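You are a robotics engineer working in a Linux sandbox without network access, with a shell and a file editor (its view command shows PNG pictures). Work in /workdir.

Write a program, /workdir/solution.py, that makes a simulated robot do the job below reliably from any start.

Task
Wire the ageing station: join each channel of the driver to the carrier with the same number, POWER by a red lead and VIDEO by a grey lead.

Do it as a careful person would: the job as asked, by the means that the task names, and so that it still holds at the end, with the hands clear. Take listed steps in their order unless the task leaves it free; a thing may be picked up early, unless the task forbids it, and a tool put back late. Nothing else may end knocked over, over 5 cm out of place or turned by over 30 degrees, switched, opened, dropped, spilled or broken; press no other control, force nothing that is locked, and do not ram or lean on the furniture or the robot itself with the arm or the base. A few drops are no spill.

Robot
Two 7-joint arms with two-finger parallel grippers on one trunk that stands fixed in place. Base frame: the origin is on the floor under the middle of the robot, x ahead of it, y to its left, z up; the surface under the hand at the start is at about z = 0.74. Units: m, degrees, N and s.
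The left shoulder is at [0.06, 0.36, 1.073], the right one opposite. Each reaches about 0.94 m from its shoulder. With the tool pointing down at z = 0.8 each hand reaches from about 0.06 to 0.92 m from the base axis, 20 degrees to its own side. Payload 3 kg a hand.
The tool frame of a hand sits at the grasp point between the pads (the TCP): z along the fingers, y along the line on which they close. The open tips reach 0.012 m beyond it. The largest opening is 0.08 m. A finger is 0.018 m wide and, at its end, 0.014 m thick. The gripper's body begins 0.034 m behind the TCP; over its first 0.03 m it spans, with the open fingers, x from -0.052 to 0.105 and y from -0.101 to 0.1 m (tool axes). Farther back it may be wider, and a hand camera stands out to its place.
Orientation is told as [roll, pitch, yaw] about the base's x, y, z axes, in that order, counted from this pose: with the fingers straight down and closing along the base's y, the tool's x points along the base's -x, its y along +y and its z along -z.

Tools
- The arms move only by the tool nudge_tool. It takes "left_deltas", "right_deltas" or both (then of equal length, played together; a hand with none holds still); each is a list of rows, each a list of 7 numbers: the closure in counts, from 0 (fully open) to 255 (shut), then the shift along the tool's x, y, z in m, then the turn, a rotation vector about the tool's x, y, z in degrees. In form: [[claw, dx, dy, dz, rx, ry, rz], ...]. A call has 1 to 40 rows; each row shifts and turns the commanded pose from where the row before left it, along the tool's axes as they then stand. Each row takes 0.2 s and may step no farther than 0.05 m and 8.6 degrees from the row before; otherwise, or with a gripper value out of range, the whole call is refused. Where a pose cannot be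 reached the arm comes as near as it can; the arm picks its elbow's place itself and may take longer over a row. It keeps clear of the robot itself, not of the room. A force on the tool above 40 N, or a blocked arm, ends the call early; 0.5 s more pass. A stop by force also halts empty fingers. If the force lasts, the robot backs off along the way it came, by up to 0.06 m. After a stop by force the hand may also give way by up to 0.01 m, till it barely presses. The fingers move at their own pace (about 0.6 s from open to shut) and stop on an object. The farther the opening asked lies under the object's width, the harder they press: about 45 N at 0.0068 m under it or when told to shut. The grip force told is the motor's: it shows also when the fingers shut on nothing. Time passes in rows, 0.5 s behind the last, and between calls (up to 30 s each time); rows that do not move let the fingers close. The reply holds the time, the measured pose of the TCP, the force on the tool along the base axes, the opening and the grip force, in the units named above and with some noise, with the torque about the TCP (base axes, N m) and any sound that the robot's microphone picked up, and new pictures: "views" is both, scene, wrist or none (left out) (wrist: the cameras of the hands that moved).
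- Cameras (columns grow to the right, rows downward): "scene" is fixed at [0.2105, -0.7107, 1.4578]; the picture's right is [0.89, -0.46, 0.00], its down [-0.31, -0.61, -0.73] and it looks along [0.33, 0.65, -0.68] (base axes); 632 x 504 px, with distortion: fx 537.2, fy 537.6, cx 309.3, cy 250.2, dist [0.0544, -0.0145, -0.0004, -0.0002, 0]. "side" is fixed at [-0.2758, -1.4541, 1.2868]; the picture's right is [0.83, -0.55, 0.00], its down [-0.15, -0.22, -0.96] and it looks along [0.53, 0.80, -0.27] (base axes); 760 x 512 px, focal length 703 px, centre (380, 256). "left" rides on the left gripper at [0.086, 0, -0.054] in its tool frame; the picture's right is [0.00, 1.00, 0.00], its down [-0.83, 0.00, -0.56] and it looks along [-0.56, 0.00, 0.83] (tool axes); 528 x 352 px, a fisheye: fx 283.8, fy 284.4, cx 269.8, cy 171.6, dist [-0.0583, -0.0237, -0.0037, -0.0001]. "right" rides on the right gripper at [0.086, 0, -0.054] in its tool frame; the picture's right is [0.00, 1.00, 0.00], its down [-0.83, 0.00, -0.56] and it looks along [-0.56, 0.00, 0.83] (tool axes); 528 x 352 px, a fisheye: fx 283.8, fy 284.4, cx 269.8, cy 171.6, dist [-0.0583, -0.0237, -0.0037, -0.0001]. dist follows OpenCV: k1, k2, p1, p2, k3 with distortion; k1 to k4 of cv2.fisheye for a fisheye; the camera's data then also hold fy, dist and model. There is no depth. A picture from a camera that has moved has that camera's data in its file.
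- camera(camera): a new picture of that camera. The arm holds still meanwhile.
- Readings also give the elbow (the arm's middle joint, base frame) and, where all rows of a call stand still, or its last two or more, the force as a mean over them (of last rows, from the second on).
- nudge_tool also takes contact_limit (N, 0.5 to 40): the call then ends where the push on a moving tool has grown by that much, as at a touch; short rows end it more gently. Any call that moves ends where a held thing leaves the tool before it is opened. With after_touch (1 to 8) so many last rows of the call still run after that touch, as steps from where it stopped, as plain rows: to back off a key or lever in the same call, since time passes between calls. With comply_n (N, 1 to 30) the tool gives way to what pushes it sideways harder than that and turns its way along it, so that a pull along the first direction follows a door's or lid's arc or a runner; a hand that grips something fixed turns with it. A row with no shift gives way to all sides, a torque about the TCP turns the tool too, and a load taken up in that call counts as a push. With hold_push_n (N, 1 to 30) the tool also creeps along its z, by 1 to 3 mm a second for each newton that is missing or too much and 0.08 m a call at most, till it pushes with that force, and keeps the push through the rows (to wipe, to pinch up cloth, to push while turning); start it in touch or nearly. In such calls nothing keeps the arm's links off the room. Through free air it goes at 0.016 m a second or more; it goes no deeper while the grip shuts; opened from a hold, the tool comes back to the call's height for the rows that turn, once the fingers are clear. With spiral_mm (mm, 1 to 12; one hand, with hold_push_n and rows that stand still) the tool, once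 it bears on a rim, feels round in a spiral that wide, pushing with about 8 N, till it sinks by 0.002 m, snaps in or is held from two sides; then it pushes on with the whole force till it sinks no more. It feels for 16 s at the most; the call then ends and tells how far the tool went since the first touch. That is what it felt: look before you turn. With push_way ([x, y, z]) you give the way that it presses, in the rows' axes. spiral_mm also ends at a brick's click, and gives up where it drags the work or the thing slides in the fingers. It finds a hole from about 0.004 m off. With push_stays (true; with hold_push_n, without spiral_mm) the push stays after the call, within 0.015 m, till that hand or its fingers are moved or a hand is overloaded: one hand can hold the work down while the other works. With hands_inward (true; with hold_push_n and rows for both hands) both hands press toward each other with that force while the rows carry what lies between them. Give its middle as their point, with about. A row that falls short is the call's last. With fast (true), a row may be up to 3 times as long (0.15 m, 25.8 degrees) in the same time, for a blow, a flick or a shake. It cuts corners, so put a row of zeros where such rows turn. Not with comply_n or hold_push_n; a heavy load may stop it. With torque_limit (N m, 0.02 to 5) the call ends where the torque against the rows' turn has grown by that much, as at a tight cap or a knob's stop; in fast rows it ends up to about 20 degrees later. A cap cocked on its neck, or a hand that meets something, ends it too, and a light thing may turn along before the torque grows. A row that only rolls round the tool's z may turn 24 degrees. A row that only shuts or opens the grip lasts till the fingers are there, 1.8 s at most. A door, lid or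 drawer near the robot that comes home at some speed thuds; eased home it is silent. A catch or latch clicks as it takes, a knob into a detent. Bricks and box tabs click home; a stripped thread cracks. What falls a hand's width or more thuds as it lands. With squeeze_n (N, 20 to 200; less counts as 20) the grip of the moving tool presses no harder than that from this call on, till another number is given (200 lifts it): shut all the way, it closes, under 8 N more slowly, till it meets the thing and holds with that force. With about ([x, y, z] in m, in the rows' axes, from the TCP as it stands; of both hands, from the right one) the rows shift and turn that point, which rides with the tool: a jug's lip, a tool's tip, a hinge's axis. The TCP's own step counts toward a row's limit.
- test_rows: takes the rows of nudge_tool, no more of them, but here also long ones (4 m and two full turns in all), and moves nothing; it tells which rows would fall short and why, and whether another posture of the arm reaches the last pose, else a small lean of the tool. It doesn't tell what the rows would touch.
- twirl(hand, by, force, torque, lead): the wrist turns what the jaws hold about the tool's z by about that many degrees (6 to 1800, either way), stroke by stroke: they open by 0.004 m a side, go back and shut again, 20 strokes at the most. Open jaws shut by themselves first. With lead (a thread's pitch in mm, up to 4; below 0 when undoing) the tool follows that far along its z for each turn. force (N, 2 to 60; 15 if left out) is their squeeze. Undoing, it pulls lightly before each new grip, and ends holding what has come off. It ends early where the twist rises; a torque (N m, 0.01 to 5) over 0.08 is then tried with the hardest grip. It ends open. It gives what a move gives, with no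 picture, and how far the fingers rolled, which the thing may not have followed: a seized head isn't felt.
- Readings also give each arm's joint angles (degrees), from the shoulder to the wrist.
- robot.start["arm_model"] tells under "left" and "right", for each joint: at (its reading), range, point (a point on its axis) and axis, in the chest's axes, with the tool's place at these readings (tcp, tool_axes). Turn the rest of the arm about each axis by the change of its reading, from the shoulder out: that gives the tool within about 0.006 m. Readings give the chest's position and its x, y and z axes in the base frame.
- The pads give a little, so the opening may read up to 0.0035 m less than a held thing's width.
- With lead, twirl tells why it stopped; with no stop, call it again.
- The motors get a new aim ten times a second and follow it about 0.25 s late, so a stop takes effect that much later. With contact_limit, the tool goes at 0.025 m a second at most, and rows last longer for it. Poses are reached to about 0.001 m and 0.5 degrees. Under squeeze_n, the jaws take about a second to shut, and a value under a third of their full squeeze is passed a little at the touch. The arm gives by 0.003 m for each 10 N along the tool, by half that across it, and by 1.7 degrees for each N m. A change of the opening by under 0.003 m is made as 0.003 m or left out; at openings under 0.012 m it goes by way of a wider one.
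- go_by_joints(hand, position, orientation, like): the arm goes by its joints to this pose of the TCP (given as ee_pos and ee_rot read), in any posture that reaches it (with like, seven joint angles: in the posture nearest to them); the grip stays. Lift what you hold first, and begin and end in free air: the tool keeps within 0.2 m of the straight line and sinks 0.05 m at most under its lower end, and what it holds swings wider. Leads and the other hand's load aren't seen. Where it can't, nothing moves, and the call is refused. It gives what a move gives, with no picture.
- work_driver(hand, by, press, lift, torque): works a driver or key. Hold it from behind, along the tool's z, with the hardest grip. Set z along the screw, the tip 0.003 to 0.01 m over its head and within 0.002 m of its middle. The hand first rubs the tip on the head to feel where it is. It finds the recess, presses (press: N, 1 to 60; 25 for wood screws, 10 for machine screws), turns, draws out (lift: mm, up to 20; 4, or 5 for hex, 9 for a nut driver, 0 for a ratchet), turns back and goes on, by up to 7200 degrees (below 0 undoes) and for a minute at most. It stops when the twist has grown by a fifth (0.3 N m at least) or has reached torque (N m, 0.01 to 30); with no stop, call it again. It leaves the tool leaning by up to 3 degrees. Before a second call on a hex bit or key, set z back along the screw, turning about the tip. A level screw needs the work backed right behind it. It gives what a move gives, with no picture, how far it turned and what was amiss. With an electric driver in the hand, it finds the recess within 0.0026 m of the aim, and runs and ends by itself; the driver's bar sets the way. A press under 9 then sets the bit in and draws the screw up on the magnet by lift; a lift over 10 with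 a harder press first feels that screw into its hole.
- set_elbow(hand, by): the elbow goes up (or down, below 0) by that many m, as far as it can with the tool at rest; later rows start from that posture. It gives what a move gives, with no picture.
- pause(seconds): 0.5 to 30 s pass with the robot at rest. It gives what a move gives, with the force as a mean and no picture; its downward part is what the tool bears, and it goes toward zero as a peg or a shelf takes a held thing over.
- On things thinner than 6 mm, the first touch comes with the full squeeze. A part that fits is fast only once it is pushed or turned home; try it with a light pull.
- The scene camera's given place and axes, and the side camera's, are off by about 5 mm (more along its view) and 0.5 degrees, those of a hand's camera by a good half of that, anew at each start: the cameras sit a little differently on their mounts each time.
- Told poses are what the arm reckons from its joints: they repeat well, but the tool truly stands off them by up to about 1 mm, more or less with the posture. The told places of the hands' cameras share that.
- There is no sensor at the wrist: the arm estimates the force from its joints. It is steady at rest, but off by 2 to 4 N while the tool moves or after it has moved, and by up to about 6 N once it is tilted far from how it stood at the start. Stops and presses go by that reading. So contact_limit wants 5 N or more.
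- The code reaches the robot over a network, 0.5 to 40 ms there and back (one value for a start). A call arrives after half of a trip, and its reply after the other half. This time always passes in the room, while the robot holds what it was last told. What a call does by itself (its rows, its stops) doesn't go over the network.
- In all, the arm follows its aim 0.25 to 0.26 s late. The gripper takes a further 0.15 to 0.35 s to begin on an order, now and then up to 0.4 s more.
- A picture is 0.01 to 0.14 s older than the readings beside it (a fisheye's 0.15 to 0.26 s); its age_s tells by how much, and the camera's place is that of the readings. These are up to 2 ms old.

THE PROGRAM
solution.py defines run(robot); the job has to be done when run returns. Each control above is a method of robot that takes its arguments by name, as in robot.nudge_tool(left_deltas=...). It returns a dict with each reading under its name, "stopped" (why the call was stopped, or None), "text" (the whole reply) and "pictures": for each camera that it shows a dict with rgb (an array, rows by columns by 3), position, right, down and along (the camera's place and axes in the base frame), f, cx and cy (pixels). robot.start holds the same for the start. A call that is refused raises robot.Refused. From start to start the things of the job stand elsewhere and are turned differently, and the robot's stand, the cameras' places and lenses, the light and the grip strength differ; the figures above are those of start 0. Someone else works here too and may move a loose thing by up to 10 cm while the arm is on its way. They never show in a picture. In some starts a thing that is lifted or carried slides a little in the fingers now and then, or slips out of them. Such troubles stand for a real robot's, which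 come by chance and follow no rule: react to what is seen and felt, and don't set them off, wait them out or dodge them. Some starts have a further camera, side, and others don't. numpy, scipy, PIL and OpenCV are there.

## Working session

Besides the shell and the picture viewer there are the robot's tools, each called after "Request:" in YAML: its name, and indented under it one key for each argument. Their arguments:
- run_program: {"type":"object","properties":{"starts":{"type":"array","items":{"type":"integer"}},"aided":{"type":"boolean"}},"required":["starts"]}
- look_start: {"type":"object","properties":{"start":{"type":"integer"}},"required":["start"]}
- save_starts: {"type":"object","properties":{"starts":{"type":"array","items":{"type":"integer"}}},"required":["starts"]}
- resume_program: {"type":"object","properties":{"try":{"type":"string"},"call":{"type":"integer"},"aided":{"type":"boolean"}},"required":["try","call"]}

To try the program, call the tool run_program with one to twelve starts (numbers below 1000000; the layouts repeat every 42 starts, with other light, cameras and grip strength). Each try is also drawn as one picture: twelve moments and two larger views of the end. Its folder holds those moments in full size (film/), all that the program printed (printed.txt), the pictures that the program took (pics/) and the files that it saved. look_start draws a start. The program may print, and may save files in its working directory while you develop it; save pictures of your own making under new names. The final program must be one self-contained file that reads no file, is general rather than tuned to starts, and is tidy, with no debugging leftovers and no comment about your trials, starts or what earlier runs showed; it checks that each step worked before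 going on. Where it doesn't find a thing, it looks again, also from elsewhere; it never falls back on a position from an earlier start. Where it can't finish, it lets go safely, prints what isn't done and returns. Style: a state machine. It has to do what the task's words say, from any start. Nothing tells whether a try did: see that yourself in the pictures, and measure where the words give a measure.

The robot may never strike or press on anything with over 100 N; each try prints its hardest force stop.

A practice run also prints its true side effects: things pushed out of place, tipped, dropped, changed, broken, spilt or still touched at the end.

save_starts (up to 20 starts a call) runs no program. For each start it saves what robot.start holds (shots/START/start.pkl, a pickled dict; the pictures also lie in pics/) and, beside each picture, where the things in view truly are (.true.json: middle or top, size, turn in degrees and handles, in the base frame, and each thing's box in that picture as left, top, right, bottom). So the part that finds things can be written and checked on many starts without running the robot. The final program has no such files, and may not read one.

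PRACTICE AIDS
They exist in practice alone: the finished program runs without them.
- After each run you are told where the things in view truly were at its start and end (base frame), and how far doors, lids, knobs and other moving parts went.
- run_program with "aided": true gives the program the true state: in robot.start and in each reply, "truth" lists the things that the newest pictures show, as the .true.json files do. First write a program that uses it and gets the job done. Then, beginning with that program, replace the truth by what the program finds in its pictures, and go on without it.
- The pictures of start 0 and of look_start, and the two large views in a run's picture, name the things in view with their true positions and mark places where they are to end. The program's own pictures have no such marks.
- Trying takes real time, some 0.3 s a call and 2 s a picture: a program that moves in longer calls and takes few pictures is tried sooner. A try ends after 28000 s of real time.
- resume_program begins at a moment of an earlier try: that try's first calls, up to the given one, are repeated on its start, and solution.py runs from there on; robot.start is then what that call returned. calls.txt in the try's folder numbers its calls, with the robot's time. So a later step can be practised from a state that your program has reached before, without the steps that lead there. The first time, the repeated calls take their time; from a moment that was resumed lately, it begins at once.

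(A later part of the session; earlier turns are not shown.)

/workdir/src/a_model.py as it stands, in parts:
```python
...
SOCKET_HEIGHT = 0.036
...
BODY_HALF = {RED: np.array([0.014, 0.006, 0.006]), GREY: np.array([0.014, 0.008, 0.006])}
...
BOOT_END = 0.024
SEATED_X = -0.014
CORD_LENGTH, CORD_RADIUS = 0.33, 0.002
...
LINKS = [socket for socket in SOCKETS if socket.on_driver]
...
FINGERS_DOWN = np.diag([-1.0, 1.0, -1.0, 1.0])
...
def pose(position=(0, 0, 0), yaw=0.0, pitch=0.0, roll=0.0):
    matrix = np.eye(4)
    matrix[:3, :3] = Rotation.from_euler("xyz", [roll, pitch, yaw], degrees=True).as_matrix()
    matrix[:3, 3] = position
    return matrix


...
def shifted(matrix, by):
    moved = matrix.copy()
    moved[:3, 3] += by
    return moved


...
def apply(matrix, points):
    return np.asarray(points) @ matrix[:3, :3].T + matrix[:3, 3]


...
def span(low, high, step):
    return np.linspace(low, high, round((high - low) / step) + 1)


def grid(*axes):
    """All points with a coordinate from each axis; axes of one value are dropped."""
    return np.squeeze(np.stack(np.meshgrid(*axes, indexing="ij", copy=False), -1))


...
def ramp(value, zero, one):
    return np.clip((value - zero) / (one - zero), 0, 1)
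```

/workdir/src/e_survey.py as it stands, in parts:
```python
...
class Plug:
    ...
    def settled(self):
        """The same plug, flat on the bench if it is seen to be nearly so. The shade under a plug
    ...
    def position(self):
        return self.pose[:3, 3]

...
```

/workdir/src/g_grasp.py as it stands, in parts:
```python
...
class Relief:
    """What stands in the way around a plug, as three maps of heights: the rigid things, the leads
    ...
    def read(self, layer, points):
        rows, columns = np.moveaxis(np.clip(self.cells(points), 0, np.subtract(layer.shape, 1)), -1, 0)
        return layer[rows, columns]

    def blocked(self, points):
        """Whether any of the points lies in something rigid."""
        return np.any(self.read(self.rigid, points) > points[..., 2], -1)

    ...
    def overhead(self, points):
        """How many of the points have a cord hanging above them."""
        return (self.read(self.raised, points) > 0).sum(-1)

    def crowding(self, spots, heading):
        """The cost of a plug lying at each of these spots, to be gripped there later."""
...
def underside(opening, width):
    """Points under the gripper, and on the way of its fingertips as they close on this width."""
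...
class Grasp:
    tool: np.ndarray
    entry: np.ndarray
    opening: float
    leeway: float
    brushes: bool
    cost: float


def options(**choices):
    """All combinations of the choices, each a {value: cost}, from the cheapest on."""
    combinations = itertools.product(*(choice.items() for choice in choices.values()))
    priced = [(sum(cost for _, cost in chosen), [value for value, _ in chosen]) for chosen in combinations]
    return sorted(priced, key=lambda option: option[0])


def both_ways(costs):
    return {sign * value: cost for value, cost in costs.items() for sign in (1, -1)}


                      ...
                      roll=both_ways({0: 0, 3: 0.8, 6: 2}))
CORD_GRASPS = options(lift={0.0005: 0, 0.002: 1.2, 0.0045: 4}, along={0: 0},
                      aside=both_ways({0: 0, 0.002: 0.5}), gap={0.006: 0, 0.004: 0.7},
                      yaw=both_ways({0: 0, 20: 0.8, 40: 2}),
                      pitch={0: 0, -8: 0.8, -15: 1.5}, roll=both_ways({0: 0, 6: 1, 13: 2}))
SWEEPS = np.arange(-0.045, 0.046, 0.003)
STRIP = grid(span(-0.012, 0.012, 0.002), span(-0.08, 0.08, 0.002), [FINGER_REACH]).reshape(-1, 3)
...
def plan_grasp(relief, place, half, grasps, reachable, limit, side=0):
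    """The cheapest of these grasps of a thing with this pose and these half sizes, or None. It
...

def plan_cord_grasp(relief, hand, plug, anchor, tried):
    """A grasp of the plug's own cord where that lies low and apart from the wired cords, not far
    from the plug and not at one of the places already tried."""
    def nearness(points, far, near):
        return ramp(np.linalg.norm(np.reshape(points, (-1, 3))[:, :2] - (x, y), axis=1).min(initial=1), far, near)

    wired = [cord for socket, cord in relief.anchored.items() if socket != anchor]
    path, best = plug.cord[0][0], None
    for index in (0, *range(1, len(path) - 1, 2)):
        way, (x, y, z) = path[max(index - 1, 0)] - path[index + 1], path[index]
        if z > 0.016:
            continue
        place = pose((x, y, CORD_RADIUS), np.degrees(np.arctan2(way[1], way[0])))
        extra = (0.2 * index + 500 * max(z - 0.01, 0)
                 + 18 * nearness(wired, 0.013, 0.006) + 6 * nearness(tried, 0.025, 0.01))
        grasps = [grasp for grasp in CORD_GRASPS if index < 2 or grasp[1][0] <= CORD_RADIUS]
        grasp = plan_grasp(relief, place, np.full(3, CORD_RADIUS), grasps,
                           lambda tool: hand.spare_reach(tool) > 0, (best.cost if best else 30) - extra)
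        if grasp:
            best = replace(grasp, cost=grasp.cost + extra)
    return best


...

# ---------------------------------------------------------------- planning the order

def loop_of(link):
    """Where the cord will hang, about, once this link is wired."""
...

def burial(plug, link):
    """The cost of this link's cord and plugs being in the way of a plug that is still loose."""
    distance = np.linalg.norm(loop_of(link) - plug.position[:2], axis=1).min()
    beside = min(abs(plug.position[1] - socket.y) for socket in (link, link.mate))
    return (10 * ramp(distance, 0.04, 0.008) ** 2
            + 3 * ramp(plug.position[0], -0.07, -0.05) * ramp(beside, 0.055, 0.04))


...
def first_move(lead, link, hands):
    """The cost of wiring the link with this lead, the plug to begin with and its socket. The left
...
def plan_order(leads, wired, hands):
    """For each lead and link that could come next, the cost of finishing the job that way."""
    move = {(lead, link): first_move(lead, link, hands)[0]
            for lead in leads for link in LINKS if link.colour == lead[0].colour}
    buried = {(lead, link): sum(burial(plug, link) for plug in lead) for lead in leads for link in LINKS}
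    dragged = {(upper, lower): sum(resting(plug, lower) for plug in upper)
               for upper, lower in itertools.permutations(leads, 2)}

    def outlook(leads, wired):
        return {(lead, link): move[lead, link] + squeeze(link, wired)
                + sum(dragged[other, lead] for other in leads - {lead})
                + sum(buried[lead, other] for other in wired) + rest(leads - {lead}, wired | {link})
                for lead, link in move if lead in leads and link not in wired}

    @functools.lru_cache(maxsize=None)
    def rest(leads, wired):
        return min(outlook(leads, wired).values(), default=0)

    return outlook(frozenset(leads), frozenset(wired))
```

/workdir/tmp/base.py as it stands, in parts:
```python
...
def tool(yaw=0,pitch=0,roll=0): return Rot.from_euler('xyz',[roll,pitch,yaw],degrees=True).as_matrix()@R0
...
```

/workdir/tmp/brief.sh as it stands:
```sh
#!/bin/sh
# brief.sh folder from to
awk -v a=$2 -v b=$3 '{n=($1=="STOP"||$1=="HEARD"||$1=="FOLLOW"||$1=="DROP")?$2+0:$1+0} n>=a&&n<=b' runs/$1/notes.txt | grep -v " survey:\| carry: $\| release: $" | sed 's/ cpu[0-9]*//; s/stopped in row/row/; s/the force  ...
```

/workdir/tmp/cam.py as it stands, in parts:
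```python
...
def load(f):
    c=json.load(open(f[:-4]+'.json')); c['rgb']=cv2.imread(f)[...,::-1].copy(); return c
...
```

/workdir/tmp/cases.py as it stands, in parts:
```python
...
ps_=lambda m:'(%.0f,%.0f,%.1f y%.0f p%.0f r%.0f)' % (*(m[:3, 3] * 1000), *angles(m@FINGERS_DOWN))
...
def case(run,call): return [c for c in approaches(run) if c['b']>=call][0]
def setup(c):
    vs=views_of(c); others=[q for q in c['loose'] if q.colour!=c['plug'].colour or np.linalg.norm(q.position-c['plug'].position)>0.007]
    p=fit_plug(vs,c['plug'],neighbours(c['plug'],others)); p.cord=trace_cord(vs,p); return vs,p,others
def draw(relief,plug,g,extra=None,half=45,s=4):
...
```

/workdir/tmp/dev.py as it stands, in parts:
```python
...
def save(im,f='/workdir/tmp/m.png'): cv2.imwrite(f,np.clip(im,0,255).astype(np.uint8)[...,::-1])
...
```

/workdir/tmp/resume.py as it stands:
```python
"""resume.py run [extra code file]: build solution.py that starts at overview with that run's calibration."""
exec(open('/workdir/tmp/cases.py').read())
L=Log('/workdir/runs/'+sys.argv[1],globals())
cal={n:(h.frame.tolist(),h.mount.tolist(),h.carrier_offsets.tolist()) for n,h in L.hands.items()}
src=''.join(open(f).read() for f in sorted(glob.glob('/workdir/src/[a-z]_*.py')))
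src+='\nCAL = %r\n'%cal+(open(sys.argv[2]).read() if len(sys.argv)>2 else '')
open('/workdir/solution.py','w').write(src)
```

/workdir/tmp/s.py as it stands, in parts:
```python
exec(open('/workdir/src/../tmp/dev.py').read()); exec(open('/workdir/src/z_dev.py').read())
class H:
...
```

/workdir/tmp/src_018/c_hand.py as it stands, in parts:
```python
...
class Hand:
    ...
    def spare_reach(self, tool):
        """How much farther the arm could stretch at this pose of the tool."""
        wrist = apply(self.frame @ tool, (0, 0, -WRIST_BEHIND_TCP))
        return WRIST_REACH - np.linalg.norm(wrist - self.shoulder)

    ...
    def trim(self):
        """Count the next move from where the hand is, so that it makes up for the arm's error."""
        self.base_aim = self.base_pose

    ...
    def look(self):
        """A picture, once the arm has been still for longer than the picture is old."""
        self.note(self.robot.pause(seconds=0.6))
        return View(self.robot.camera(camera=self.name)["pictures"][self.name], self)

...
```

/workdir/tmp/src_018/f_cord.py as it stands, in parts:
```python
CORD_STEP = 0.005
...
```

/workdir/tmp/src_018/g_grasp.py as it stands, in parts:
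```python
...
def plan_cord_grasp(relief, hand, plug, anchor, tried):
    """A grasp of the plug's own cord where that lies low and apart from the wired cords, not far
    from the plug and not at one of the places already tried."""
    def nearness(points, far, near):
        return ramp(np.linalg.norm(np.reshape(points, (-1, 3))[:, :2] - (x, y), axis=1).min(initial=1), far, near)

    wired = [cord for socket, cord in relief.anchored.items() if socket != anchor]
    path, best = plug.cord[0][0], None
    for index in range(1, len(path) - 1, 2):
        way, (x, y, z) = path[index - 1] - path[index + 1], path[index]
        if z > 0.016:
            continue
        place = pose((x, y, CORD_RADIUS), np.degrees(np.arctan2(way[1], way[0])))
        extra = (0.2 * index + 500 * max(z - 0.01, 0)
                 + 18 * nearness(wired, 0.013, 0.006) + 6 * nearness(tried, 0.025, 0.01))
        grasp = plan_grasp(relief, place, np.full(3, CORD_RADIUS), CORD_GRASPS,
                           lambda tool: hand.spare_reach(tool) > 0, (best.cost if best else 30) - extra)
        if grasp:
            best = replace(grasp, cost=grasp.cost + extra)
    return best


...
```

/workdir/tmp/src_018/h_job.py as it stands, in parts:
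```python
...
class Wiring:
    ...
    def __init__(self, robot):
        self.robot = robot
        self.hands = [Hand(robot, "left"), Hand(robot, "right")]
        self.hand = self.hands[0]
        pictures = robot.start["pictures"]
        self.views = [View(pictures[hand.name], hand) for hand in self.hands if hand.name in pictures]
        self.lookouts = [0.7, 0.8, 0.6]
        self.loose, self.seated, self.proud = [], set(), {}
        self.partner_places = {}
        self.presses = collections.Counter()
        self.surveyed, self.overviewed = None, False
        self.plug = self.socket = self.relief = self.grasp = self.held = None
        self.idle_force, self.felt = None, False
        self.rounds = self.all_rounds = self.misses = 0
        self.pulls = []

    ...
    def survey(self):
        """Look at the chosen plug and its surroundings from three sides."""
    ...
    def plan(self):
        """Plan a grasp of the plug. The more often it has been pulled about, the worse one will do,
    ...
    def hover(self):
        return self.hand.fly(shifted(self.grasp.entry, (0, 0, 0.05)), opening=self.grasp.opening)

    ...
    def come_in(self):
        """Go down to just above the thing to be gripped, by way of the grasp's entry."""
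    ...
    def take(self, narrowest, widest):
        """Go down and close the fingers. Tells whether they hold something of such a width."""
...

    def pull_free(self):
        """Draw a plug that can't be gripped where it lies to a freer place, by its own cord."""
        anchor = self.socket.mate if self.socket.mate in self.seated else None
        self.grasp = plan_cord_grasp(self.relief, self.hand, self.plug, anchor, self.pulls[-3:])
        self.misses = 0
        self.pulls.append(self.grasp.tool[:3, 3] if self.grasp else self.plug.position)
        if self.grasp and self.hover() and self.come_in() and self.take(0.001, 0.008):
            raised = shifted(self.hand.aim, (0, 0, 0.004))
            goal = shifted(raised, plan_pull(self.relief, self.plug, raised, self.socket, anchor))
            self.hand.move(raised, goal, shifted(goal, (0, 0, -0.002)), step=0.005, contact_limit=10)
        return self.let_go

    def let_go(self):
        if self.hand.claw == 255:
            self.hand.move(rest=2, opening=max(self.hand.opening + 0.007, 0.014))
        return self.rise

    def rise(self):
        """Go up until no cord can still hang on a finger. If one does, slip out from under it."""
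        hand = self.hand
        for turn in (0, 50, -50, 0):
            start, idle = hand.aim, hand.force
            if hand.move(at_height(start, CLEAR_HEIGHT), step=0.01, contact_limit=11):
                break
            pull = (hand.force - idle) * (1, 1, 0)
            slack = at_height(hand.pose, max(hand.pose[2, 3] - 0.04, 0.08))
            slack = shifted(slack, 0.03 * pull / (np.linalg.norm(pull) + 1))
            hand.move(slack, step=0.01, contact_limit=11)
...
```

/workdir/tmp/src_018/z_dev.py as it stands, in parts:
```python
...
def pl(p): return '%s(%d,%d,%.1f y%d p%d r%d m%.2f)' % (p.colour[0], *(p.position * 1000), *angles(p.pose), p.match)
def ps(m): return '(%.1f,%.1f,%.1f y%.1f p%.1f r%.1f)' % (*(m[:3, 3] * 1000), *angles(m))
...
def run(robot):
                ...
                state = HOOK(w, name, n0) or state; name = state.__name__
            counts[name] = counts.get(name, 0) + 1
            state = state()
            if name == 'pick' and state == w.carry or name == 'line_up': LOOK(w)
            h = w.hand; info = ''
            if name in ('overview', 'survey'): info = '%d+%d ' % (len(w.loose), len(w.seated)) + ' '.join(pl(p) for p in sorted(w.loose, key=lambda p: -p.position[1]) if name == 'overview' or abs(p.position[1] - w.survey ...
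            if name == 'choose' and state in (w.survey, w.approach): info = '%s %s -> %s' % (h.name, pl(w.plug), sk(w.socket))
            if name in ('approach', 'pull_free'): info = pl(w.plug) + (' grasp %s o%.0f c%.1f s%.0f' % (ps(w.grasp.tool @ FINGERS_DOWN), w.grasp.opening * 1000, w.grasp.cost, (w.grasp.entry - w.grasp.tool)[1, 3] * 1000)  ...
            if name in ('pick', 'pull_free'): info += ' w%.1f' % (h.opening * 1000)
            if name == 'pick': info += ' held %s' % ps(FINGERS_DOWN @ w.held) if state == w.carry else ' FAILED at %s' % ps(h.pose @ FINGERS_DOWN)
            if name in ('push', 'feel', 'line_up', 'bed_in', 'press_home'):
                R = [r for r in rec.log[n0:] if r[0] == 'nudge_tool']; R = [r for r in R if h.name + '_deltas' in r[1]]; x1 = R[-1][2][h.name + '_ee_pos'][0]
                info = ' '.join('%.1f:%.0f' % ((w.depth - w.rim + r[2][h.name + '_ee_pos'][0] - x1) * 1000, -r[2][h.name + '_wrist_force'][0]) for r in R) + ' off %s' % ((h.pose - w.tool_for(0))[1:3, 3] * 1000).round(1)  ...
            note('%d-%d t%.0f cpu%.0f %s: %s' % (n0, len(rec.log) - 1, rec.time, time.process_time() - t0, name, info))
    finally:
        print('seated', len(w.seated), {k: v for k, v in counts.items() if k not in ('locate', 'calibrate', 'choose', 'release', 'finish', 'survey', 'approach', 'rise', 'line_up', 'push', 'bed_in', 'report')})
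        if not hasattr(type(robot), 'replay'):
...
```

Request:
resume_program:
  try: "018_start60"
  call: 569

```text
start 60: the program ran to its end; ended at 1253 s after 101 calls; force stops 0; side effects: none; picture: runs/020_start60/film.png
truly, at the start (base frame, m): red lead middle [0.63, 0.248, 0.743]; red plug middle [0.717, 0.309, 0.746], turned -68.0 degrees; red plug middle [0.734, 0.266, 0.746], turned -68.0 degrees; red lead middle [0.462, 0.023, 0.743]; red plug middle [0.565, 0.048, 0.746], turned -89.0 degrees; red plug middle [0.566, 0.002, 0.746], turned -89.0 degrees; red lead middle [0.477, -0.164, 0.743]; red plug middle [0.583, -0.156, 0.746], turned -99.0 degrees; red plug middle [0.576, -0.202, 0.746], turned -99.0 degrees; red lead middle [0.471, -0.386, 0.743]; red plug middle [0.571, -0.352, 0.746], turned -84.0 degrees; red plug middle [0.576, -0.398, 0.746], turned -84.0 degrees; grey lead middle [0.471, 0.091, 0.743]; grey plug middle [0.563, 0.147, 0.746], turned -71.0 degrees; grey plug middle [0.578, 0.104, 0.746], turned -71.0 degrees; grey lead middle [0.547, -0.035, 0.743]
truly, at the end (base frame, m): red lead middle [0.59, 0.073, 0.754]; red plug middle [0.655, 0.215, 0.746], turned -30.0 degrees; red plug middle [0.678, -0.015, 0.777], turned -91.0 degrees; red lead middle [0.586, -0.001, 0.76]; red plug middle [0.679, 0.094, 0.776], turned -89.0 degrees; red plug middle [0.678, -0.076, 0.776], turned -88.0 degrees; red lead middle [0.583, -0.213, 0.76]; red plug middle [0.679, -0.135, 0.776], turned -90.0 degrees; red plug middle [0.679, -0.29, 0.776], turned -90.0 degrees; red lead middle [0.592, -0.307, 0.76]; red plug middle [0.678, -0.196, 0.776], turned -89.0 degrees; red plug middle [0.679, -0.4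, 0.776], turned -90.0 degrees; grey lead middle [0.59, 0.055, 0.763]; grey plug middle [0.68, 0.16, 0.776], turned -89.0 degrees; grey plug middle [0.68, -0.046, 0.776], turned -89.0 degrees; grey lead middle [0.585, -0.023, 0.759]
touch False (-15.1,336.7,25.2 y-179.8 p0.0 r179.9) [ 1.3997  0.401  -0.1   ]
slid (-30.0,336.3,24.9 y179.9 p0.1 r-179.9) [ 3.6001 -0.0975  1.9   ]
r(-15,336,6.0 y56 p0 r0 m0.77) -> r(-21,334,6.6 y56 p-2 r2 m0.75)
touch False (-22.4,334.5,25.2 y179.8 p0.1 r-179.9) [0.8997 0.4006 0.3   ]
slid (-35.8,334.9,25.1 y179.8 p0.4 r-179.8) [4.7996 0.6034 4.1   ]
r(-21,334,6.0 y56 p0 r0 m0.75) -> r(-31,334,6.5 y58 p-2 r4 m0.75)
touch False (-31.4,334.5,25.3 y-180.0 p0.3 r-179.9) [ 0.7001 -0.0995 -1.    ]
slid (-42.9,335.0,25.4 y-179.8 p1.1 r-179.7) [8.8987 1.8063 7.6   ]
r(-31,334,6.0 y58 p0 r0 m0.75) -> r(-39,333,6.6 y60 p-2 r4 m0.76)
Not done: there is no plug in carrier 1 POWER.
Not done: there is no plug in driver channel 3 VIDEO.
Not done: there is no plug in carrier 3 VIDEO.
seated 13 {'overview': 1}
```

```bash
cd /workdir; python - <<'E'
def sub(f,a,b):
    s=open(f).read(); assert s.count(a)==1,(f,a,s.count(a)); open(f,'w').write(s.replace(a,b))
G='src/g_grasp.py';H='src/h_job.py'
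s=open(G).read(); a=s.index('def plan_cord_grasp'); b=s.index('# ---------------------------------------------------------------- planning the order')
s=s[:a]+'''# ---------------------------------------------------------------- planning to move a plug

def nearness(place, points, far, near):
    return ramp(np.linalg.norm(np.reshape(points, (-1, 3))[:, :2] - place[:2], axis=1), far, near)


def cord_places(relief, plug, anchor):
    """Where to pinch the plug's own cord: low, apart from the wired cords and not far from the plug."""
    wired = [cord for socket, cord in relief.anchored.items() if socket != anchor]
    path = plug.cord[0][0]
    for index in (0, *range(1, len(path) - 1, 2)):
        way, (x, y, z) = path[max(index - 1, 0)] - path[index + 1], path[index]
        cost = 0.2 * index + 500 * max(z - 0.01, 0) + 18 * nearness(path[index], wired, 0.013, 0.006).max(initial=0)
        if z < 0.016:
            yield (cost, pose((x, y, CORD_RADIUS), np.degrees(np.arctan2(way[1], way[0]))),
                   np.full(3, CORD_RADIUS), BOOT_GRASPS if index < 2 else CORD_GRASPS)


def top_places(plug):
    """Where to set the closed fingers on top of the plug."""
    for cost, (along, aside, yaw) in TOP_PLACES:
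        top = apply(plug.settled().pose, (along, aside, BODY_HALF[plug.colour][2]))
        yield cost, pose(top, yaw), np.zeros(3), PRESSES


def plan_hold(relief, hand, places, tried):
    """The cheapest grasp at any of these places, or None. Places that were tried cost more."""
    best = None
    for extra, place, half, grasps in places:
        extra += 6 * nearness(place[:3, 3], tried, 0.025, 0.01).sum()
        grasp = plan_grasp(relief, place, half, grasps, lambda tool: hand.spare_reach(tool) > 0,
                           (best.cost if best else 35) - extra)
        if grasp:
            best = replace(grasp, cost=grasp.cost + extra)
    return best


def plan_shift(relief, plug, grasp, socket, anchor):
    """The cheapest shift of the hand that brings the plug to a freer place, and if it is far from
    its socket, nearer to that; and its cost. The cord's other end may be anchored in a socket."""
    grip = grasp.tool[:3, 3]
    if grasp.pinches:
        tether = (grip - plug.position) * (1, 1, 0)
        back, widest = np.degrees(np.arctan2(tether[1], tether[0])), 75
    else:
        tether, back, widest = np.zeros(3), plug.heading + 180, 135
    lengths, turns = grid([0.03, 0.045, 0.06, 0.08], span(-widest, widest, 15)).reshape(-1, 2).T
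    shifts = np.array([apply(pose(yaw=back + turn), (length, 0, 0)) for length, turn in zip(lengths, turns)])
    towed = tether + shifts
    spots = plug.position + towed * (1 - np.linalg.norm(tether) / np.linalg.norm(towed, axis=1, keepdims=True))
    tracks = (apply(shifted(grasp.tool, (0, 0, 0.004)), underside(0.004, 0.004))
              + shifts[:, None, None] * span(0.2, 1, 0.2)[:, None, None])
    costs = (relief.crowding(spots, plug.heading) + 0.02 * relief.overhead(tracks).sum(1)
             + 20 * relief.blocked(tracks).any(1) + 50 * lengths + 0.02 * abs(turns)
             + 100 * np.maximum(abs(spots[:, 1] - socket.y) - 0.15, 0))
    if anchor:
        used = CORD_STEP * np.linalg.norm(plug.cord[0][0] - grip, axis=1).argmin()
        needed = np.linalg.norm(grip + shifts - (SEATED_X - BOOT_END, anchor.y, SOCKET_HEIGHT), axis=1)
        costs += 2000 * np.maximum(used + needed + 0.015 - CORD_LENGTH, 0)
    return shifts[costs.argmin()], costs.min()


def plan_pull(relief, hand, plug, socket, anchor, tried):
    """A grasp of the cord or a press on the plug, whichever frees it better, and the shift after it."""
    grasps = [plan_hold(relief, hand, places, tried) for places in (cord_places(relief, plug, anchor), top_places(plug))]
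    plans = [(grasp, *plan_shift(relief, plug, grasp, socket, anchor)) for grasp in grasps if grasp]
    return min(plans, key=lambda plan: plan[0].cost + plan[2], default=(None, None))[:2]


'''+s[b:]
open(G,'w').write(s)
sub(G,'''CORD_GRASPS = options(lift={0.0005: 0, 0.002: 1.2, 0.0045: 4}, along={0: 0},
                      aside=both_ways({0: 0, 0.002: 0.5}), gap={0.006: 0, 0.004: 0.7},
                      yaw=both_ways({0: 0, 20: 0.8, 40: 2}),
                      pitch={0: 0, -8: 0.8, -15: 1.5}, roll=both_ways({0: 0, 6: 1, 13: 2}))
''','''CORD_GRASPS = options(lift={0.0005: 0, 0.002: 1.2}, along={0: 0},
                      aside=both_ways({0: 0, 0.002: 0.5}), gap={0.006: 0, 0.004: 0.7},
                      yaw=both_ways({0: 0, 20: 0.8, 40: 2}), pitch={0: 0, -8: 0.8, -15: 1.5}, roll={0: 0})
PRESSES = options(lift={0: 0}, along={0: 0}, aside={0: 0}, gap={0.002: 0},
                  yaw={0: 0}, pitch={0: 0, -8: 1, -15: 2}, roll={0: 0})
TOP_PLACES = options(along=both_ways({0: 3, 0.009: 4}), aside=both_ways({0: 0, 0.008: 1.5}),
                     yaw=both_ways({0: 0, 25: 0.3, 50: 0.6, 75: 1}))
''')
sub(G,'''np.full(3, CORD_RADIUS), BOOT_GRASPS if index < 2 else CORD_GRASPS)''','''np.full(3, CORD_RADIUS), CORD_GRASPS)''')
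sub(G,'''    for index in (0, *range(1, len(path) - 1, 2)):
        way, (x, y, z) = path[max(index - 1, 0)] - path[index + 1], path[index]
''','''    for index in range(1, len(path) - 1, 2):
        way, (x, y, z) = path[index - 1] - path[index + 1], path[index]
''')
sub(G,'''    cost: float

''','''    cost: float

    @property
    def pinches(self):
        return self.opening > 0.005

''')
sub(G,'''def burial(plug, link):
    """The cost of this link's cord and plugs being in the way of a plug that is still loose."""
    distance = np.linalg.norm(loop_of(link) - plug.position[:2], axis=1).min()
    beside = min(abs(plug.position[1] - socket.y) for socket in (link, link.mate))
    return (10 * ramp(distance, 0.04, 0.008) ** 2
            + 3 * ramp(plug.position[0], -0.07, -0.05) * ramp(beside, 0.055, 0.04))
''','''def burial(x, y, link):
    """The cost of this link's cord and plugs being in the way of a loose plug at this place."""
    distance = np.linalg.norm(loop_of(link) - (x, y), axis=1).min()
    beside = min(abs(y - socket.y) for socket in (link, link.mate))
    return 10 * ramp(distance, 0.04, 0.008) ** 2 + 3 * ramp(x, -0.07, -0.05) * ramp(beside, 0.055, 0.04)


def pick_places(lead, plug, socket):
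    """Where the lead's plugs will be picked up if this one goes first: it drags the other along."""
    x, y, _ = lead[lead[0] is plug].position
    return plug.position[:2], (min(x, -0.02), np.clip(y, socket.y - 0.26, socket.y + 0.26))
''')
sub(G,'''    move = {(lead, link): first_move(lead, link, hands)[0]
            for lead in leads for link in LINKS if link.colour == lead[0].colour}
    buried = {(lead, link): sum(burial(plug, link) for plug in lead) for lead in leads for link in LINKS}
''','''    move = {(lead, link): first_move(lead, link, hands)
            for lead in leads for link in LINKS if link.colour == lead[0].colour}
    buried = {(lead, link, other): sum(burial(*place, other) for place in pick_places(lead, *move[lead, link][1:]))
              for lead, link in move for other in LINKS}
''')
sub(G,"move[lead, link] + squeeze","move[lead, link][0] + squeeze")
sub(G,"buried[lead, other] for","buried[lead, link, other] for")
s=open(H).read(); a=s.index('    def pull_free'); b=s.index('    def let_go')
s=s[:a]+'''    def pull_free(self):
        """Bring a plug that can't be gripped where it lies to a freer place."""
        anchor = self.socket.mate if self.socket.mate in self.seated else None
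        self.grasp, self.shift = plan_pull(self.relief, self.hand, self.plug, self.socket, anchor, self.pulls[-4:])
        self.misses = 0
        self.pulls.append(self.grasp.tool[:3, 3] if self.grasp else self.plug.position)
        if self.grasp and self.hover() and self.come_in():
            return self.tow if self.grasp.pinches else self.slide
        return self.rise

    def tow(self):
        """Draw the plug along by its cord."""
        if self.take(0.001, 0.008):
            raised = shifted(self.hand.aim, (0, 0, 0.004))
            goal = shifted(raised, self.shift)
            self.hand.move(raised, goal, shifted(goal, (0, 0, -0.002)), step=0.005, contact_limit=10)
        return self.let_go

    def slide(self):
        """Press lightly on the plug and slide it over the bench."""
        self.hand.move(rest=5, hold_push_n=6)
        self.hand.trim()
        self.hand.move(shifted(self.hand.aim, self.shift), step=0.002, hold_push_n=6)
        self.hand.trim()
        return self.rise

'''+s[b:]
open(H,'w').write(s)
sub(H,"self.grasp = self.held = None","self.grasp = self.shift = self.held = None")
sub('src/z_dev.py',"if name in ('pick', 'pull_free'): info +=","if name == 'pull_free' and w.grasp: info += ' shift %s' % (w.shift[:2] * 1000).round()\n            if name in ('pick', 'tow'): info +=")
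E
cat > tmp/t18.py <<'E'
exec(open('/workdir/tmp/cases.py').read())
out=[]
CASES=(('016_start0',79),('016_start0',157),('018_start60',568),('018_start42',428),('018_start42',483),('018_start82',635),('018_start78',633),('018_start80',857),('018_start45',94),('018_start45',624),('018_start81',374),('018_start81',441))
for run,call in CASES:
    c=case(run,call)
    if run[:3]=='016': c['seated']=case('014_start0',699)['seated']
    vs,p,others=setup(c); t=time.time(); hand=vs[0].hand; anchor=c['sock'].mate if c['sock'].mate in c['seated'] else None
    R=Relief(vs,p,others,c['seated']); gs=[plan_hold(R,hand,pp,[]) for pp in (cord_places(R,p,anchor),top_places(p))]; txt=''
    for g in gs:
        if g:
            sh,cost=plan_shift(R,p,g,c['sock'],anchor); txt+=' | c%.1f+%.1f %s sw%.0f by %s'%(g.cost,cost,ps_(g.tool),np.linalg.norm((g.entry-g.tool)[:2,3])*1e3,(sh[:2]*1e3).round()); g.entry=shifted(g.tool,sh)
        else: txt+=' | none'
    print(run[4:],call,pl(p),'%.0fs'%(time.time()-t),txt)
    im=draw(R,p,*gs,half=66,s=3).copy()
    cv2.polylines(im,[np.int32(((p.cord[0][0][:,:2]-p.position[:2])/0.002)[:,::-1]*3+198)],False,(255,255,255),1); out.append(im)
save(np.vstack([np.hstack(out[i:i+4]) for i in (0,4,8)]))
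E
python tmp/t18.py; cat tmp/t10.py
```

```text
start0 79 r(-84,-41,7.2 y54 p3 r-7 m0.75) 1s  | c4.2+6.7 (-179,-103,12.5 y-39 p0 r0) sw0 by [-45.  -3.] | c3.8+11.6 (-85,-41,24.4 y0 p0 r0) sw0 by [-55. -25.]
start0 157 r(-59,-68,9.4 y35 p-2 r-5 m0.74) 1s  | c4.2+5.4 (-170,-100,12.5 y-40 p0 r0) sw0 by [-58.  15.] | c6.7+9.7 (-64,-62,26.6 y75 p0 r0) sw18 by [-44.   7.]
start60 568 r(-14,336,7.0 y56 p-3 r-10 m0.78) 3s  | none | c3.0+4.9 (-15,337,24.0 y0 p0 r0) sw0 by [-44.  -9.]
start42 428 r(-50,313,12.4 y53 p-6 r7 m0.59) 2s  | c32.2+23.0 (-145,165,14.0 y114 p0 r0) sw27 by [ 17. -78.] | c7.6+8.4 (-57,318,29.6 y25 p0 r0) sw18 by [-36.  27.]
start42 483 r(-48,314,7.7 y51 p0 r-5 m0.70) 1s  | c27.2+24.7 (-144,166,14.0 y107 p0 r0) sw33 by [ -4. -80.] | c6.9+7.4 (-60,312,24.0 y25 p0 r0) sw18 by [-45.   7.]
start82 635 g(-26,-360,7.4 y-58 p0 r0 m0.76) 1s  | c3.1+4.8 (-49,-328,12.5 y-15 p0 r0) sw0 by [-41.  19.] | c3.0+3.5 (-27,-360,24.0 y0 p0 r0) sw0 by [-26.  14.]
start78 633 g(-125,-269,11.0 y-89 p9 r-28 m0.78) 1s  | none | c3.0+7.8 (-125,-270,27.2 y0 p0 r0) sw0 by [-78.  19.]
start80 857 r(-66,315,7.3 y64 p3 r-3 m0.61) 1s  | c11.7+20.2 (-120,209,14.0 y58 p0 r0) sw0 by [  5. -80.] | c5.1+8.8 (-63,323,24.0 y0 p0 r0) sw18 by [-41.  19.]
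start45 94 g(-122,227,7.0 y-6 p-1 r6 m0.77) 1s  | c3.1+4.2 (-211,234,12.5 y-0 p0 r0) sw0 by [-44.  -9.] | c4.6+2.9 (-123,226,23.9 y50 p-8 r-0) sw0 by [-27. -12.]
start45 624 g(-152,225,7.5 y-10 p-3 r-4 m0.77) 1s  | c1.3+2.9 (-181,231,12.5 y-30 p0 r0) sw12 by [-28. -10.] | c3.2+3.9 (-152,226,24.0 y0 p0 r0) sw9 by [-45.  -4.]
start81 374 g(10,-377,7.4 y-24 p-2 r0 m0.73) 1s  | c4.2+24.7 (-107,-324,12.5 y-21 p0 r0) sw0 by [-65. -46.] | c3.6+23.0 (10,-378,24.0 y50 p0 r0) sw0 by [-59.   9.]
start81 441 g(-58,-319,7.7 y-67 p1 r-7 m0.58) 1s  | c3.8+19.4 (-110,-213,12.5 y-61 p0 r0) sw0 by [ 6. 80.] | c4.9+8.5 (-59,-320,24.0 y0 p0 r0) sw24 by [-45.  -6.]
exec(open('/workdir/tmp/dev.py').read())
sk=lambda s:('D' if s.on_driver else 'C') + str(s.channel + 1) + s.colour[0]
def clearance(plug,link):
    loop=loop_of(link); return np.linalg.norm(loop-(plug.position[:2]-0.002*plug.pose[:2,0]),axis=1).min()
def hands_of(s):
    st=pickle.load(open(f'/workdir/shots/{s}/start.pkl','rb'))
    class R: start=st
    hs=[Hand(R,n) for n in('left','right')]
    rig,score=locate_rig([View(st['pictures'][h.name],h) for h in hs])
    for h in hs: h.frame=h.frame@rig
    return hs
if len(sys.argv)>1: exec(open(sys.argv[1]).read())
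tot=[]
for s,L in sorted(pickle.load(open('/workdir/tmp/layouts.pkl','rb')).items()):
    leads=[tuple(Plug(*p) for p in l) for l in L]; wired=[]; txt=[]; t=time.time(); hands=hands_of(s)
    while leads:
        o=plan_order(leads,wired,hands); lead,link=min(o,key=o.get); _,p,sock=first_move(lead,link,hands); q=lead[lead[0] is p]
        cl=[min([clearance(x,w) for w in wired]+[0.099]) for x in (p,q)]; own=abs(sock.y-q.position[1])
        tot+=[min(cl[0],1),min(cl[1],own)]
        rc=min(max(handiness(h,*m) for h in hands) for m in ((p,sock),(q,sock.mate)))
        txt.append('%d>%s'%(p.position[1]*1e3,sk(sock))+''.join('[%s%d]'%(n,v*1e3) for n,v in zip('abo',cl+[own]) if v<0.028)+'S'*(squeeze(link,wired)>1)+('R%d'%(rc*1e3))*int(rc<-0.02)+'L'*int(abs(p.position[1]-sock.y)>0.22))
        leads.remove(lead); wired.append(link)
    print(s,'x%.2f'%hands[0].frame[0,3],' '.join(txt))
tot=np.array(tot); print([(tot<x).sum() for x in (0.012,0.02,0.028,0.04)],len(tot))
```

View /workdir/tmp/m.png

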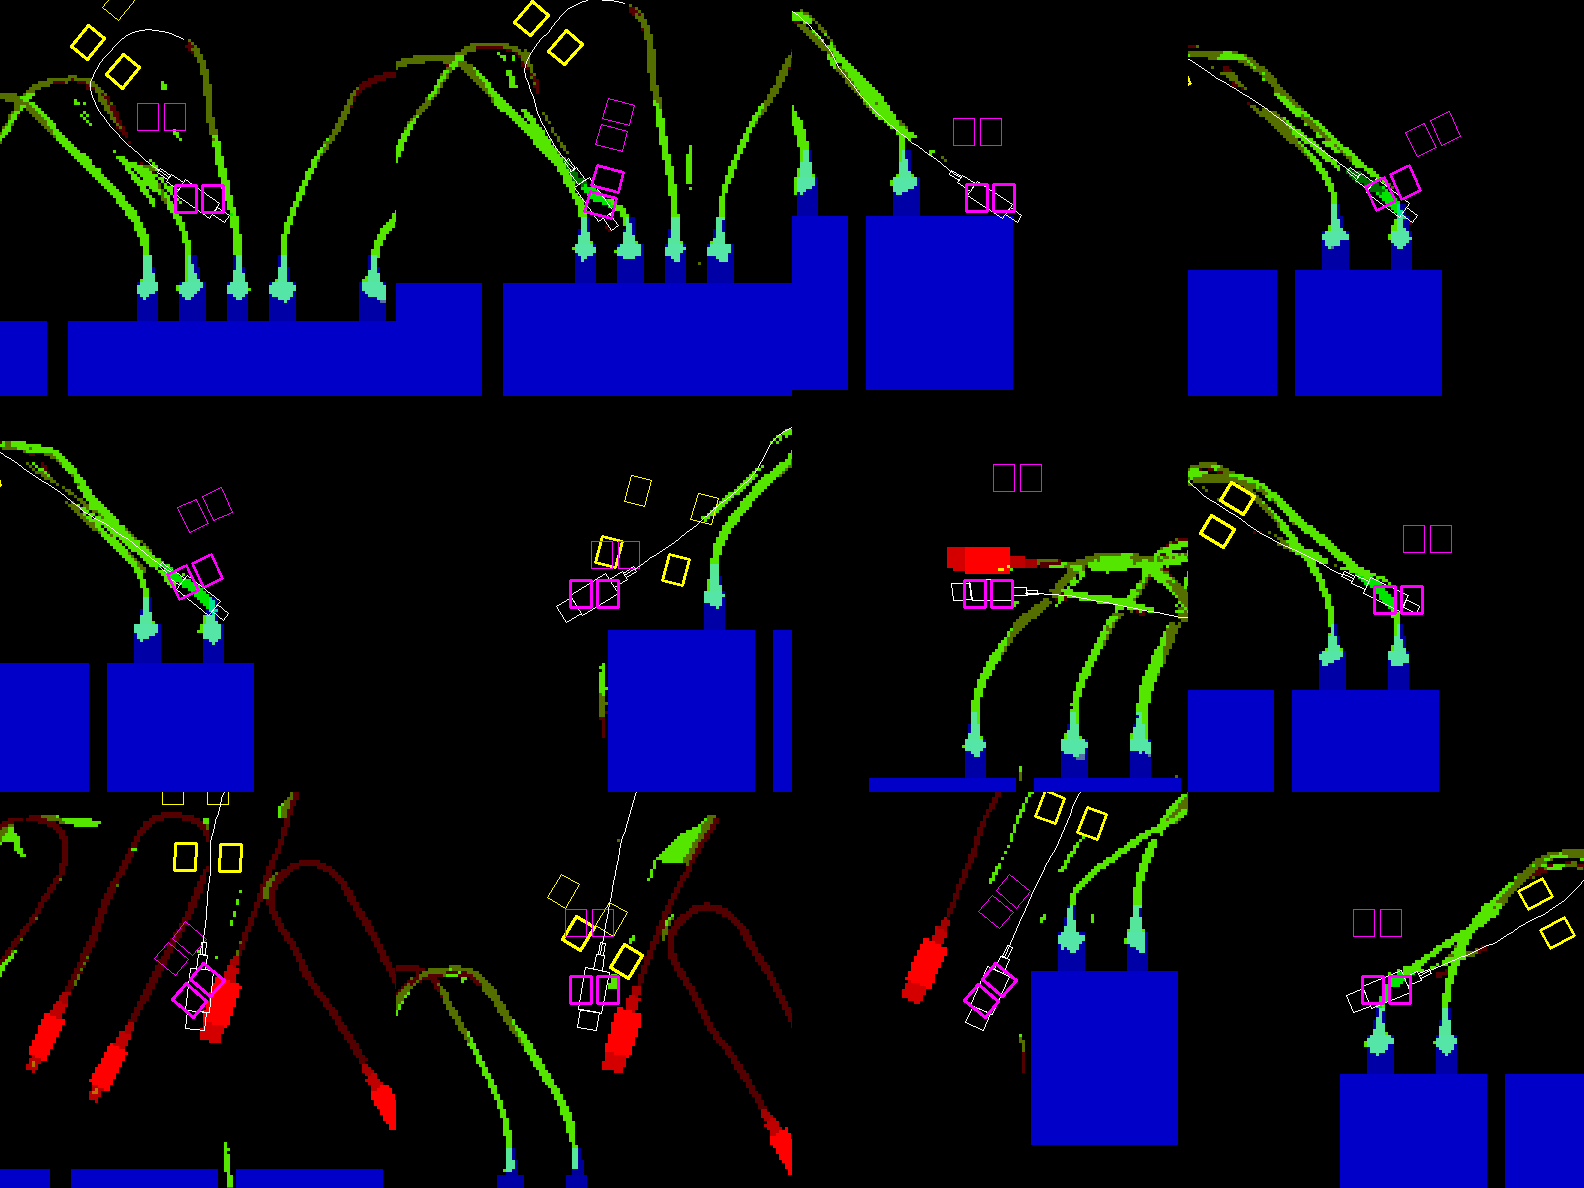

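```bash
cd /workdir; sed -i 's/^tot=\[\]/tot=[]; resting=lambda p,l:0/; s/cl=\[min(\[clearance(x,w) for w in wired\]+\[0.099\]) for x in (p,q)\]/cl=[min([np.linalg.norm(loop_of(w)-x,axis=1).min() for w in wired]+[0.099]) for x in pick_places(lead,p,sock)]/' tmp/t10.py; python tmp/t10.py | cut -c1-170; python tmp/resume.py 018_start60
```

```text
0 x0.64 -78>C3r 19>C3gL 240>C1g 151>C2r[a15][b26] 344>D1rL -129>C2gSL -233>D4r -334>D4gL
1 x0.69 -228>D4r 64>C2g -25>C2rL -148>D3g 122>C3rSL -321>D4g 241>D1g 363>D1rL
2 x0.69 160>C2r -224>D4r 76>C2g[a24][b21] 235>D1g 322>D1r -166>D3g -55>C3r[a15]S -348>D4gL
3 x0.74 53>C2g -35>C2rL -177>C3g 126>C3r[a25]SL -227>D4r[a25] 227>D1g 356>D1rR-23L -322>D4g
4 x0.74 69>C2g -14>C2rL -156>C3g 104>C3r[b26]SL -242>C4r 256>C1g 325>D1rL -342>D4gL
5 x0.64 -248>C4r -189>C3g 102>C3rL 98>C1g -11>C1rL 162>D2g 290>D2rSL -329>D4gL
7 x0.79 69>C2gR-30 -30>C2rR-24L -169>C3g -232>D4r -295>D4g 120>C3rSR-50L 242>C1g 347>D1rL
11 x0.74 94>D2r 66>D2g[a8] -61>C3r 240>C1g 312>D1r -170>C3g[b16] -94>D4r[a19] -341>D4gL
25 x0.79 178>C2rR-20 72>C2g[a6] -40>D3r -152>C3g[a15][b15] -231>D4r 221>D1gR-32 379>D1rL -339>D4gL
36 x0.74 47>D2g -21>C2rL 247>C1g 330>D1rL -153>C3g 3>C3rS -252>C4r[b24] -293>D4g
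38 x0.74 -143>D4r 245>C1g 93>D2r[b14] 320>D1r 53>C2g[a14] -80>C3r -150>D3g[a8]S -300>D4g
39 x0.69 -237>C4r 137>D1g -22>C1rL -377>D4gL -184>D3g 105>C3rL 59>C2g 244>D2rS
[np.int64(3), np.int64(11), np.int64(18), np.int64(43)] 192
```

Request:
resume_program:
  try: "018_start60"
  call: 569

```text
start 60: the program ran to its end; ended at 1423 s after 206 calls; force stops 1, the hardest at 40 N; side effects: none; picture: runs/021_start60/film.png
truly, at the start (base frame, m): red lead middle [0.63, 0.248, 0.743]; red plug middle [0.717, 0.309, 0.746], turned -68.0 degrees; red plug middle [0.734, 0.266, 0.746], turned -68.0 degrees; red lead middle [0.462, 0.023, 0.743]; red plug middle [0.565, 0.048, 0.746], turned -89.0 degrees; red plug middle [0.566, 0.002, 0.746], turned -89.0 degrees; red lead middle [0.477, -0.164, 0.743]; red plug middle [0.583, -0.156, 0.746], turned -99.0 degrees; red plug middle [0.576, -0.202, 0.746], turned -99.0 degrees; red lead middle [0.471, -0.386, 0.743]; red plug middle [0.571, -0.352, 0.746], turned -84.0 degrees; red plug middle [0.576, -0.398, 0.746], turned -84.0 degrees; grey lead middle [0.471, 0.091, 0.743]; grey plug middle [0.563, 0.147, 0.746], turned -71.0 degrees; grey plug middle [0.578, 0.104, 0.746], turned -71.0 degrees; grey lead middle [0.547, -0.035, 0.743]
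truly, at the end (base frame, m): red lead middle [0.594, 0.089, 0.766]; red plug middle [0.679, 0.204, 0.777], turned -90.0 degrees; red plug middle [0.678, -0.015, 0.776], turned -91.0 degrees; red lead middle [0.585, 0.0, 0.76]; red plug middle [0.679, 0.094, 0.776], turned -89.0 degrees; red plug middle [0.678, -0.076, 0.775], turned -88.0 degrees; red lead middle [0.583, -0.211, 0.76]; red plug middle [0.678, -0.135, 0.776], turned -92.0 degrees; red plug middle [0.679, -0.29, 0.776], turned -91.0 degrees; red lead middle [0.59, -0.304, 0.76]; red plug middle [0.678, -0.196, 0.776], turned -87.0 degrees; red plug middle [0.679, -0.4, 0.776], turned -90.0 degrees; grey lead middle [0.59, 0.056, 0.763]; grey plug middle [0.68, 0.16, 0.776], turned -89.0 degrees; grey plug middle [0.68, -0.045, 0.776], turned -89.0 degrees; grey lead middle [0.584, -0.023, 0.759]
seated 16 {'overview': 2, 'pull_free': 1, 'slide': 1, 'pick': 3, 'carry': 3, 'feel': 1}
```

```bash
cd /workdir; sh tmp/brief.sh 021_start60 0 300 220; python - <<'E'
import json
L=json.load(open('/workdir/runs/021_start60/log.json'))
for i in range(43,56):
    n,k,o=L[i]
    if n=='nudge_tool': print(i,len(k['left_deltas']),{a:b for a,b in k.items() if 'deltas' not in a},o['left_ee_pos'],o['left_wrist_force'],o['left_gripper_width'],o['stopped'])
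E
```

```text
1-31 t1128 overview: 3+13 r(-15,335,6.6 y54 p-3 r0 m0.72) g(-89,-355,7.9 y7 p-1 r-6 m0.64) g(-83,-400,8.0 y7 p-1 r8 m0.61)
32-32 t1138 choose: left r(-15,335,6.6 y54 p-3 r0 m0.72) -> C1r
42-44 t1155 approach: r(-14,336,7.1 y56 p-3 r-5 m0.77) no grasp
45-48 t1163 pull_free: r(-14,336,7.1 y56 p-3 r-5 m0.77) grasp (-14.9,336.8,24.0 y0.0 p0.0 r0.0) o4 c3.0 s0 shift [-44.  -9.]
     STOP 50 row 13: LIMIT 40 N 
49-50 t1168 slide: 
51-51 t1174 rise: 
61-63 t1191 approach: r(-28,332,6.6 y59 p-3 r-1 m0.79) grasp (-34.9,330.5,18.1 y43.5 p-14.0 r-6.0) o28 c7.9 s0
64-68 t1201 pick:  w11.0 held (2.0,0.0,-14.0 y0.0 p12.3 r0.0)
70-72 t1211 line_up: -9.9:0 -6.5:1 -3.8:-0 off [ 0.2 -0.4]
73-79 t1216 push: -1.8:0 -0.2:3 1.0:5 2.0:9 2.8:12 4.4:13 6.8:13 off [ 0.1 -0.1] SNAP
80-81 t1218 bed_in: 7.3:17 7.3:23 off [ 0.2 -0.1]
85-85 t1226 rise: 
86-86 t1229 choose: right g(-89,-355,7.9 y7 p-1 r-6 m0.64) -> D3g
97-99 t1248 approach: g(-89,-355,8.0 y7 p-1 r-8 m0.78) grasp (-91.8,-355.3,14.0 y7.7 p0.0 r0.0) o26 c0.0 s0
100-104 t1257 pick:  w15.0 held (3.2,0.0,-7.8 y0.0 p-0.2 r0.0)
107-109 t1277 line_up: -10.2:0 -6.1:1 -3.3:0 off [ 0.3 -0.1]
110-118 t1283 push: -1.2:0 0.7:1 1.5:3 3.1:5 5.4:4 6.1:8 7.1:12 9.7:10 11.6:10 off [ 0.1 -0.4] SNAP
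119-119 t1284 bed_in: 11.7:18 off [ 0.1 -0.4]
123-123 t1293 rise: 
124-123 t1293 choose: right g(-83,-400,8.2 y7 p-2 r0 m0.71) -> C3g
142-144 t1322 approach: g(-85,-325,7.2 y-62 p0 r-2 m0.74) grasp (-87.3,-324.1,17.0 y-62.9 p0.0 r3.0) o26 c2.6 s-4
     FOLLOW 149 g(-85,-325,7.2 y-62 p0 r-2 m0.74) -> g(-85,-325,7.2 y-63 p0 r-2 m0.00)
145-151 t1333 pick:  w15.0 held (2.0,0.0,-11.8 y0.0 p0.1 r0.0)
153-155 t1344 line_up: -10.1:-0 -5.4:0 -4.1:0 off [0.  0.2]
156-161 t1349 push: -1.9:0 -0.4:-0 1.9:-1 3.3:0 3.7:4 3.8:12 off [0.  0.5]
     STOP 163 row 2: it sank and bears again, or is held from two sides; the commanded pose is now the measured one
162-163 t1361 feel: 3.5:-1 8.7:1 off [0.6 0.7]
164-168 t1365 push: 8.6:8 8.7:14 10.0:16 12.1:14 12.8:18 off [0.3 0.3] SNAP
169-169 t1365 bed_in: 13.3:23 off [0.3 0.3]
173-173 t1374 rise: 
174-173 t1374 choose: 
174-205 t1411 overview: 0+16 
206-206 t1423 finish: 
207-206 t1423 report: 
45 2 {} [0.6778, 0.2165, 0.818] [0.6, -0.7, -0.6] 0.0033 None
46 1 {} [0.6779, 0.2165, 0.8181] [0.7, -0.7, -0.6] 0.0033 None
47 1 {} [0.6776, 0.2161, 0.8025] [-0.4, -0.1, -0.1] 0.0033 None
48 9 {'contact_limit': 10} [0.6777, 0.2174, 0.7671] [-0.5, -0.7, -0.9] 0.0033 None
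49 5 {'hold_push_n': 6} [0.6777, 0.217, 0.7641] [-5.1, 1.3, 6.0] 0.0033 None
50 23 {'hold_push_n': 6} [0.6597, 0.2138, 0.7644] [0.5, -0.5, 0.2] 0.0033 stopped in row 13 (left hand): the force on the tool passed its limit at 40 N (the readings are from after the stop); the commanded pose is now the measured one
51 16 {'contact_limit': 11} [0.6595, 0.214, 0.9194] [0.5, 0.1, -1.4] 0.0033 None
52 4 {} [0.6242, 0.0873, 0.9492] [-0.1, -0.1, -0.8] 0.0796 None
55 5 {} [0.4858, 0.2182, 0.9256] [-0.2, 0.1, 0.7] 0.0796 None
```

```bash
cd /workdir; cat > tmp/h2.py <<'E'
def HOOK(w, name, n):
    if name == 'slide':
        h = w.hand
        h.move(rest=5, hold_push_n=6); h.trim(); h.look()
        for i in range(8):
            ok = h.move(shifted(h.aim, w.shift / 7), step=0.002, hold_push_n=6)
            print(ok, ps(h.pose @ FINGERS_DOWN), ps(h.aim @ FINGERS_DOWN)[:12], h.force.round(1)); h.look()
        w.rise(); w.survey()
        print(pl(min(w.loose, key=lambda q: np.linalg.norm(q.position - (0, 0.33, 0)))))
        return w.report
E
python tmp/resume.py 018_start60 tmp/h2.py
```

```text
(no output)
```

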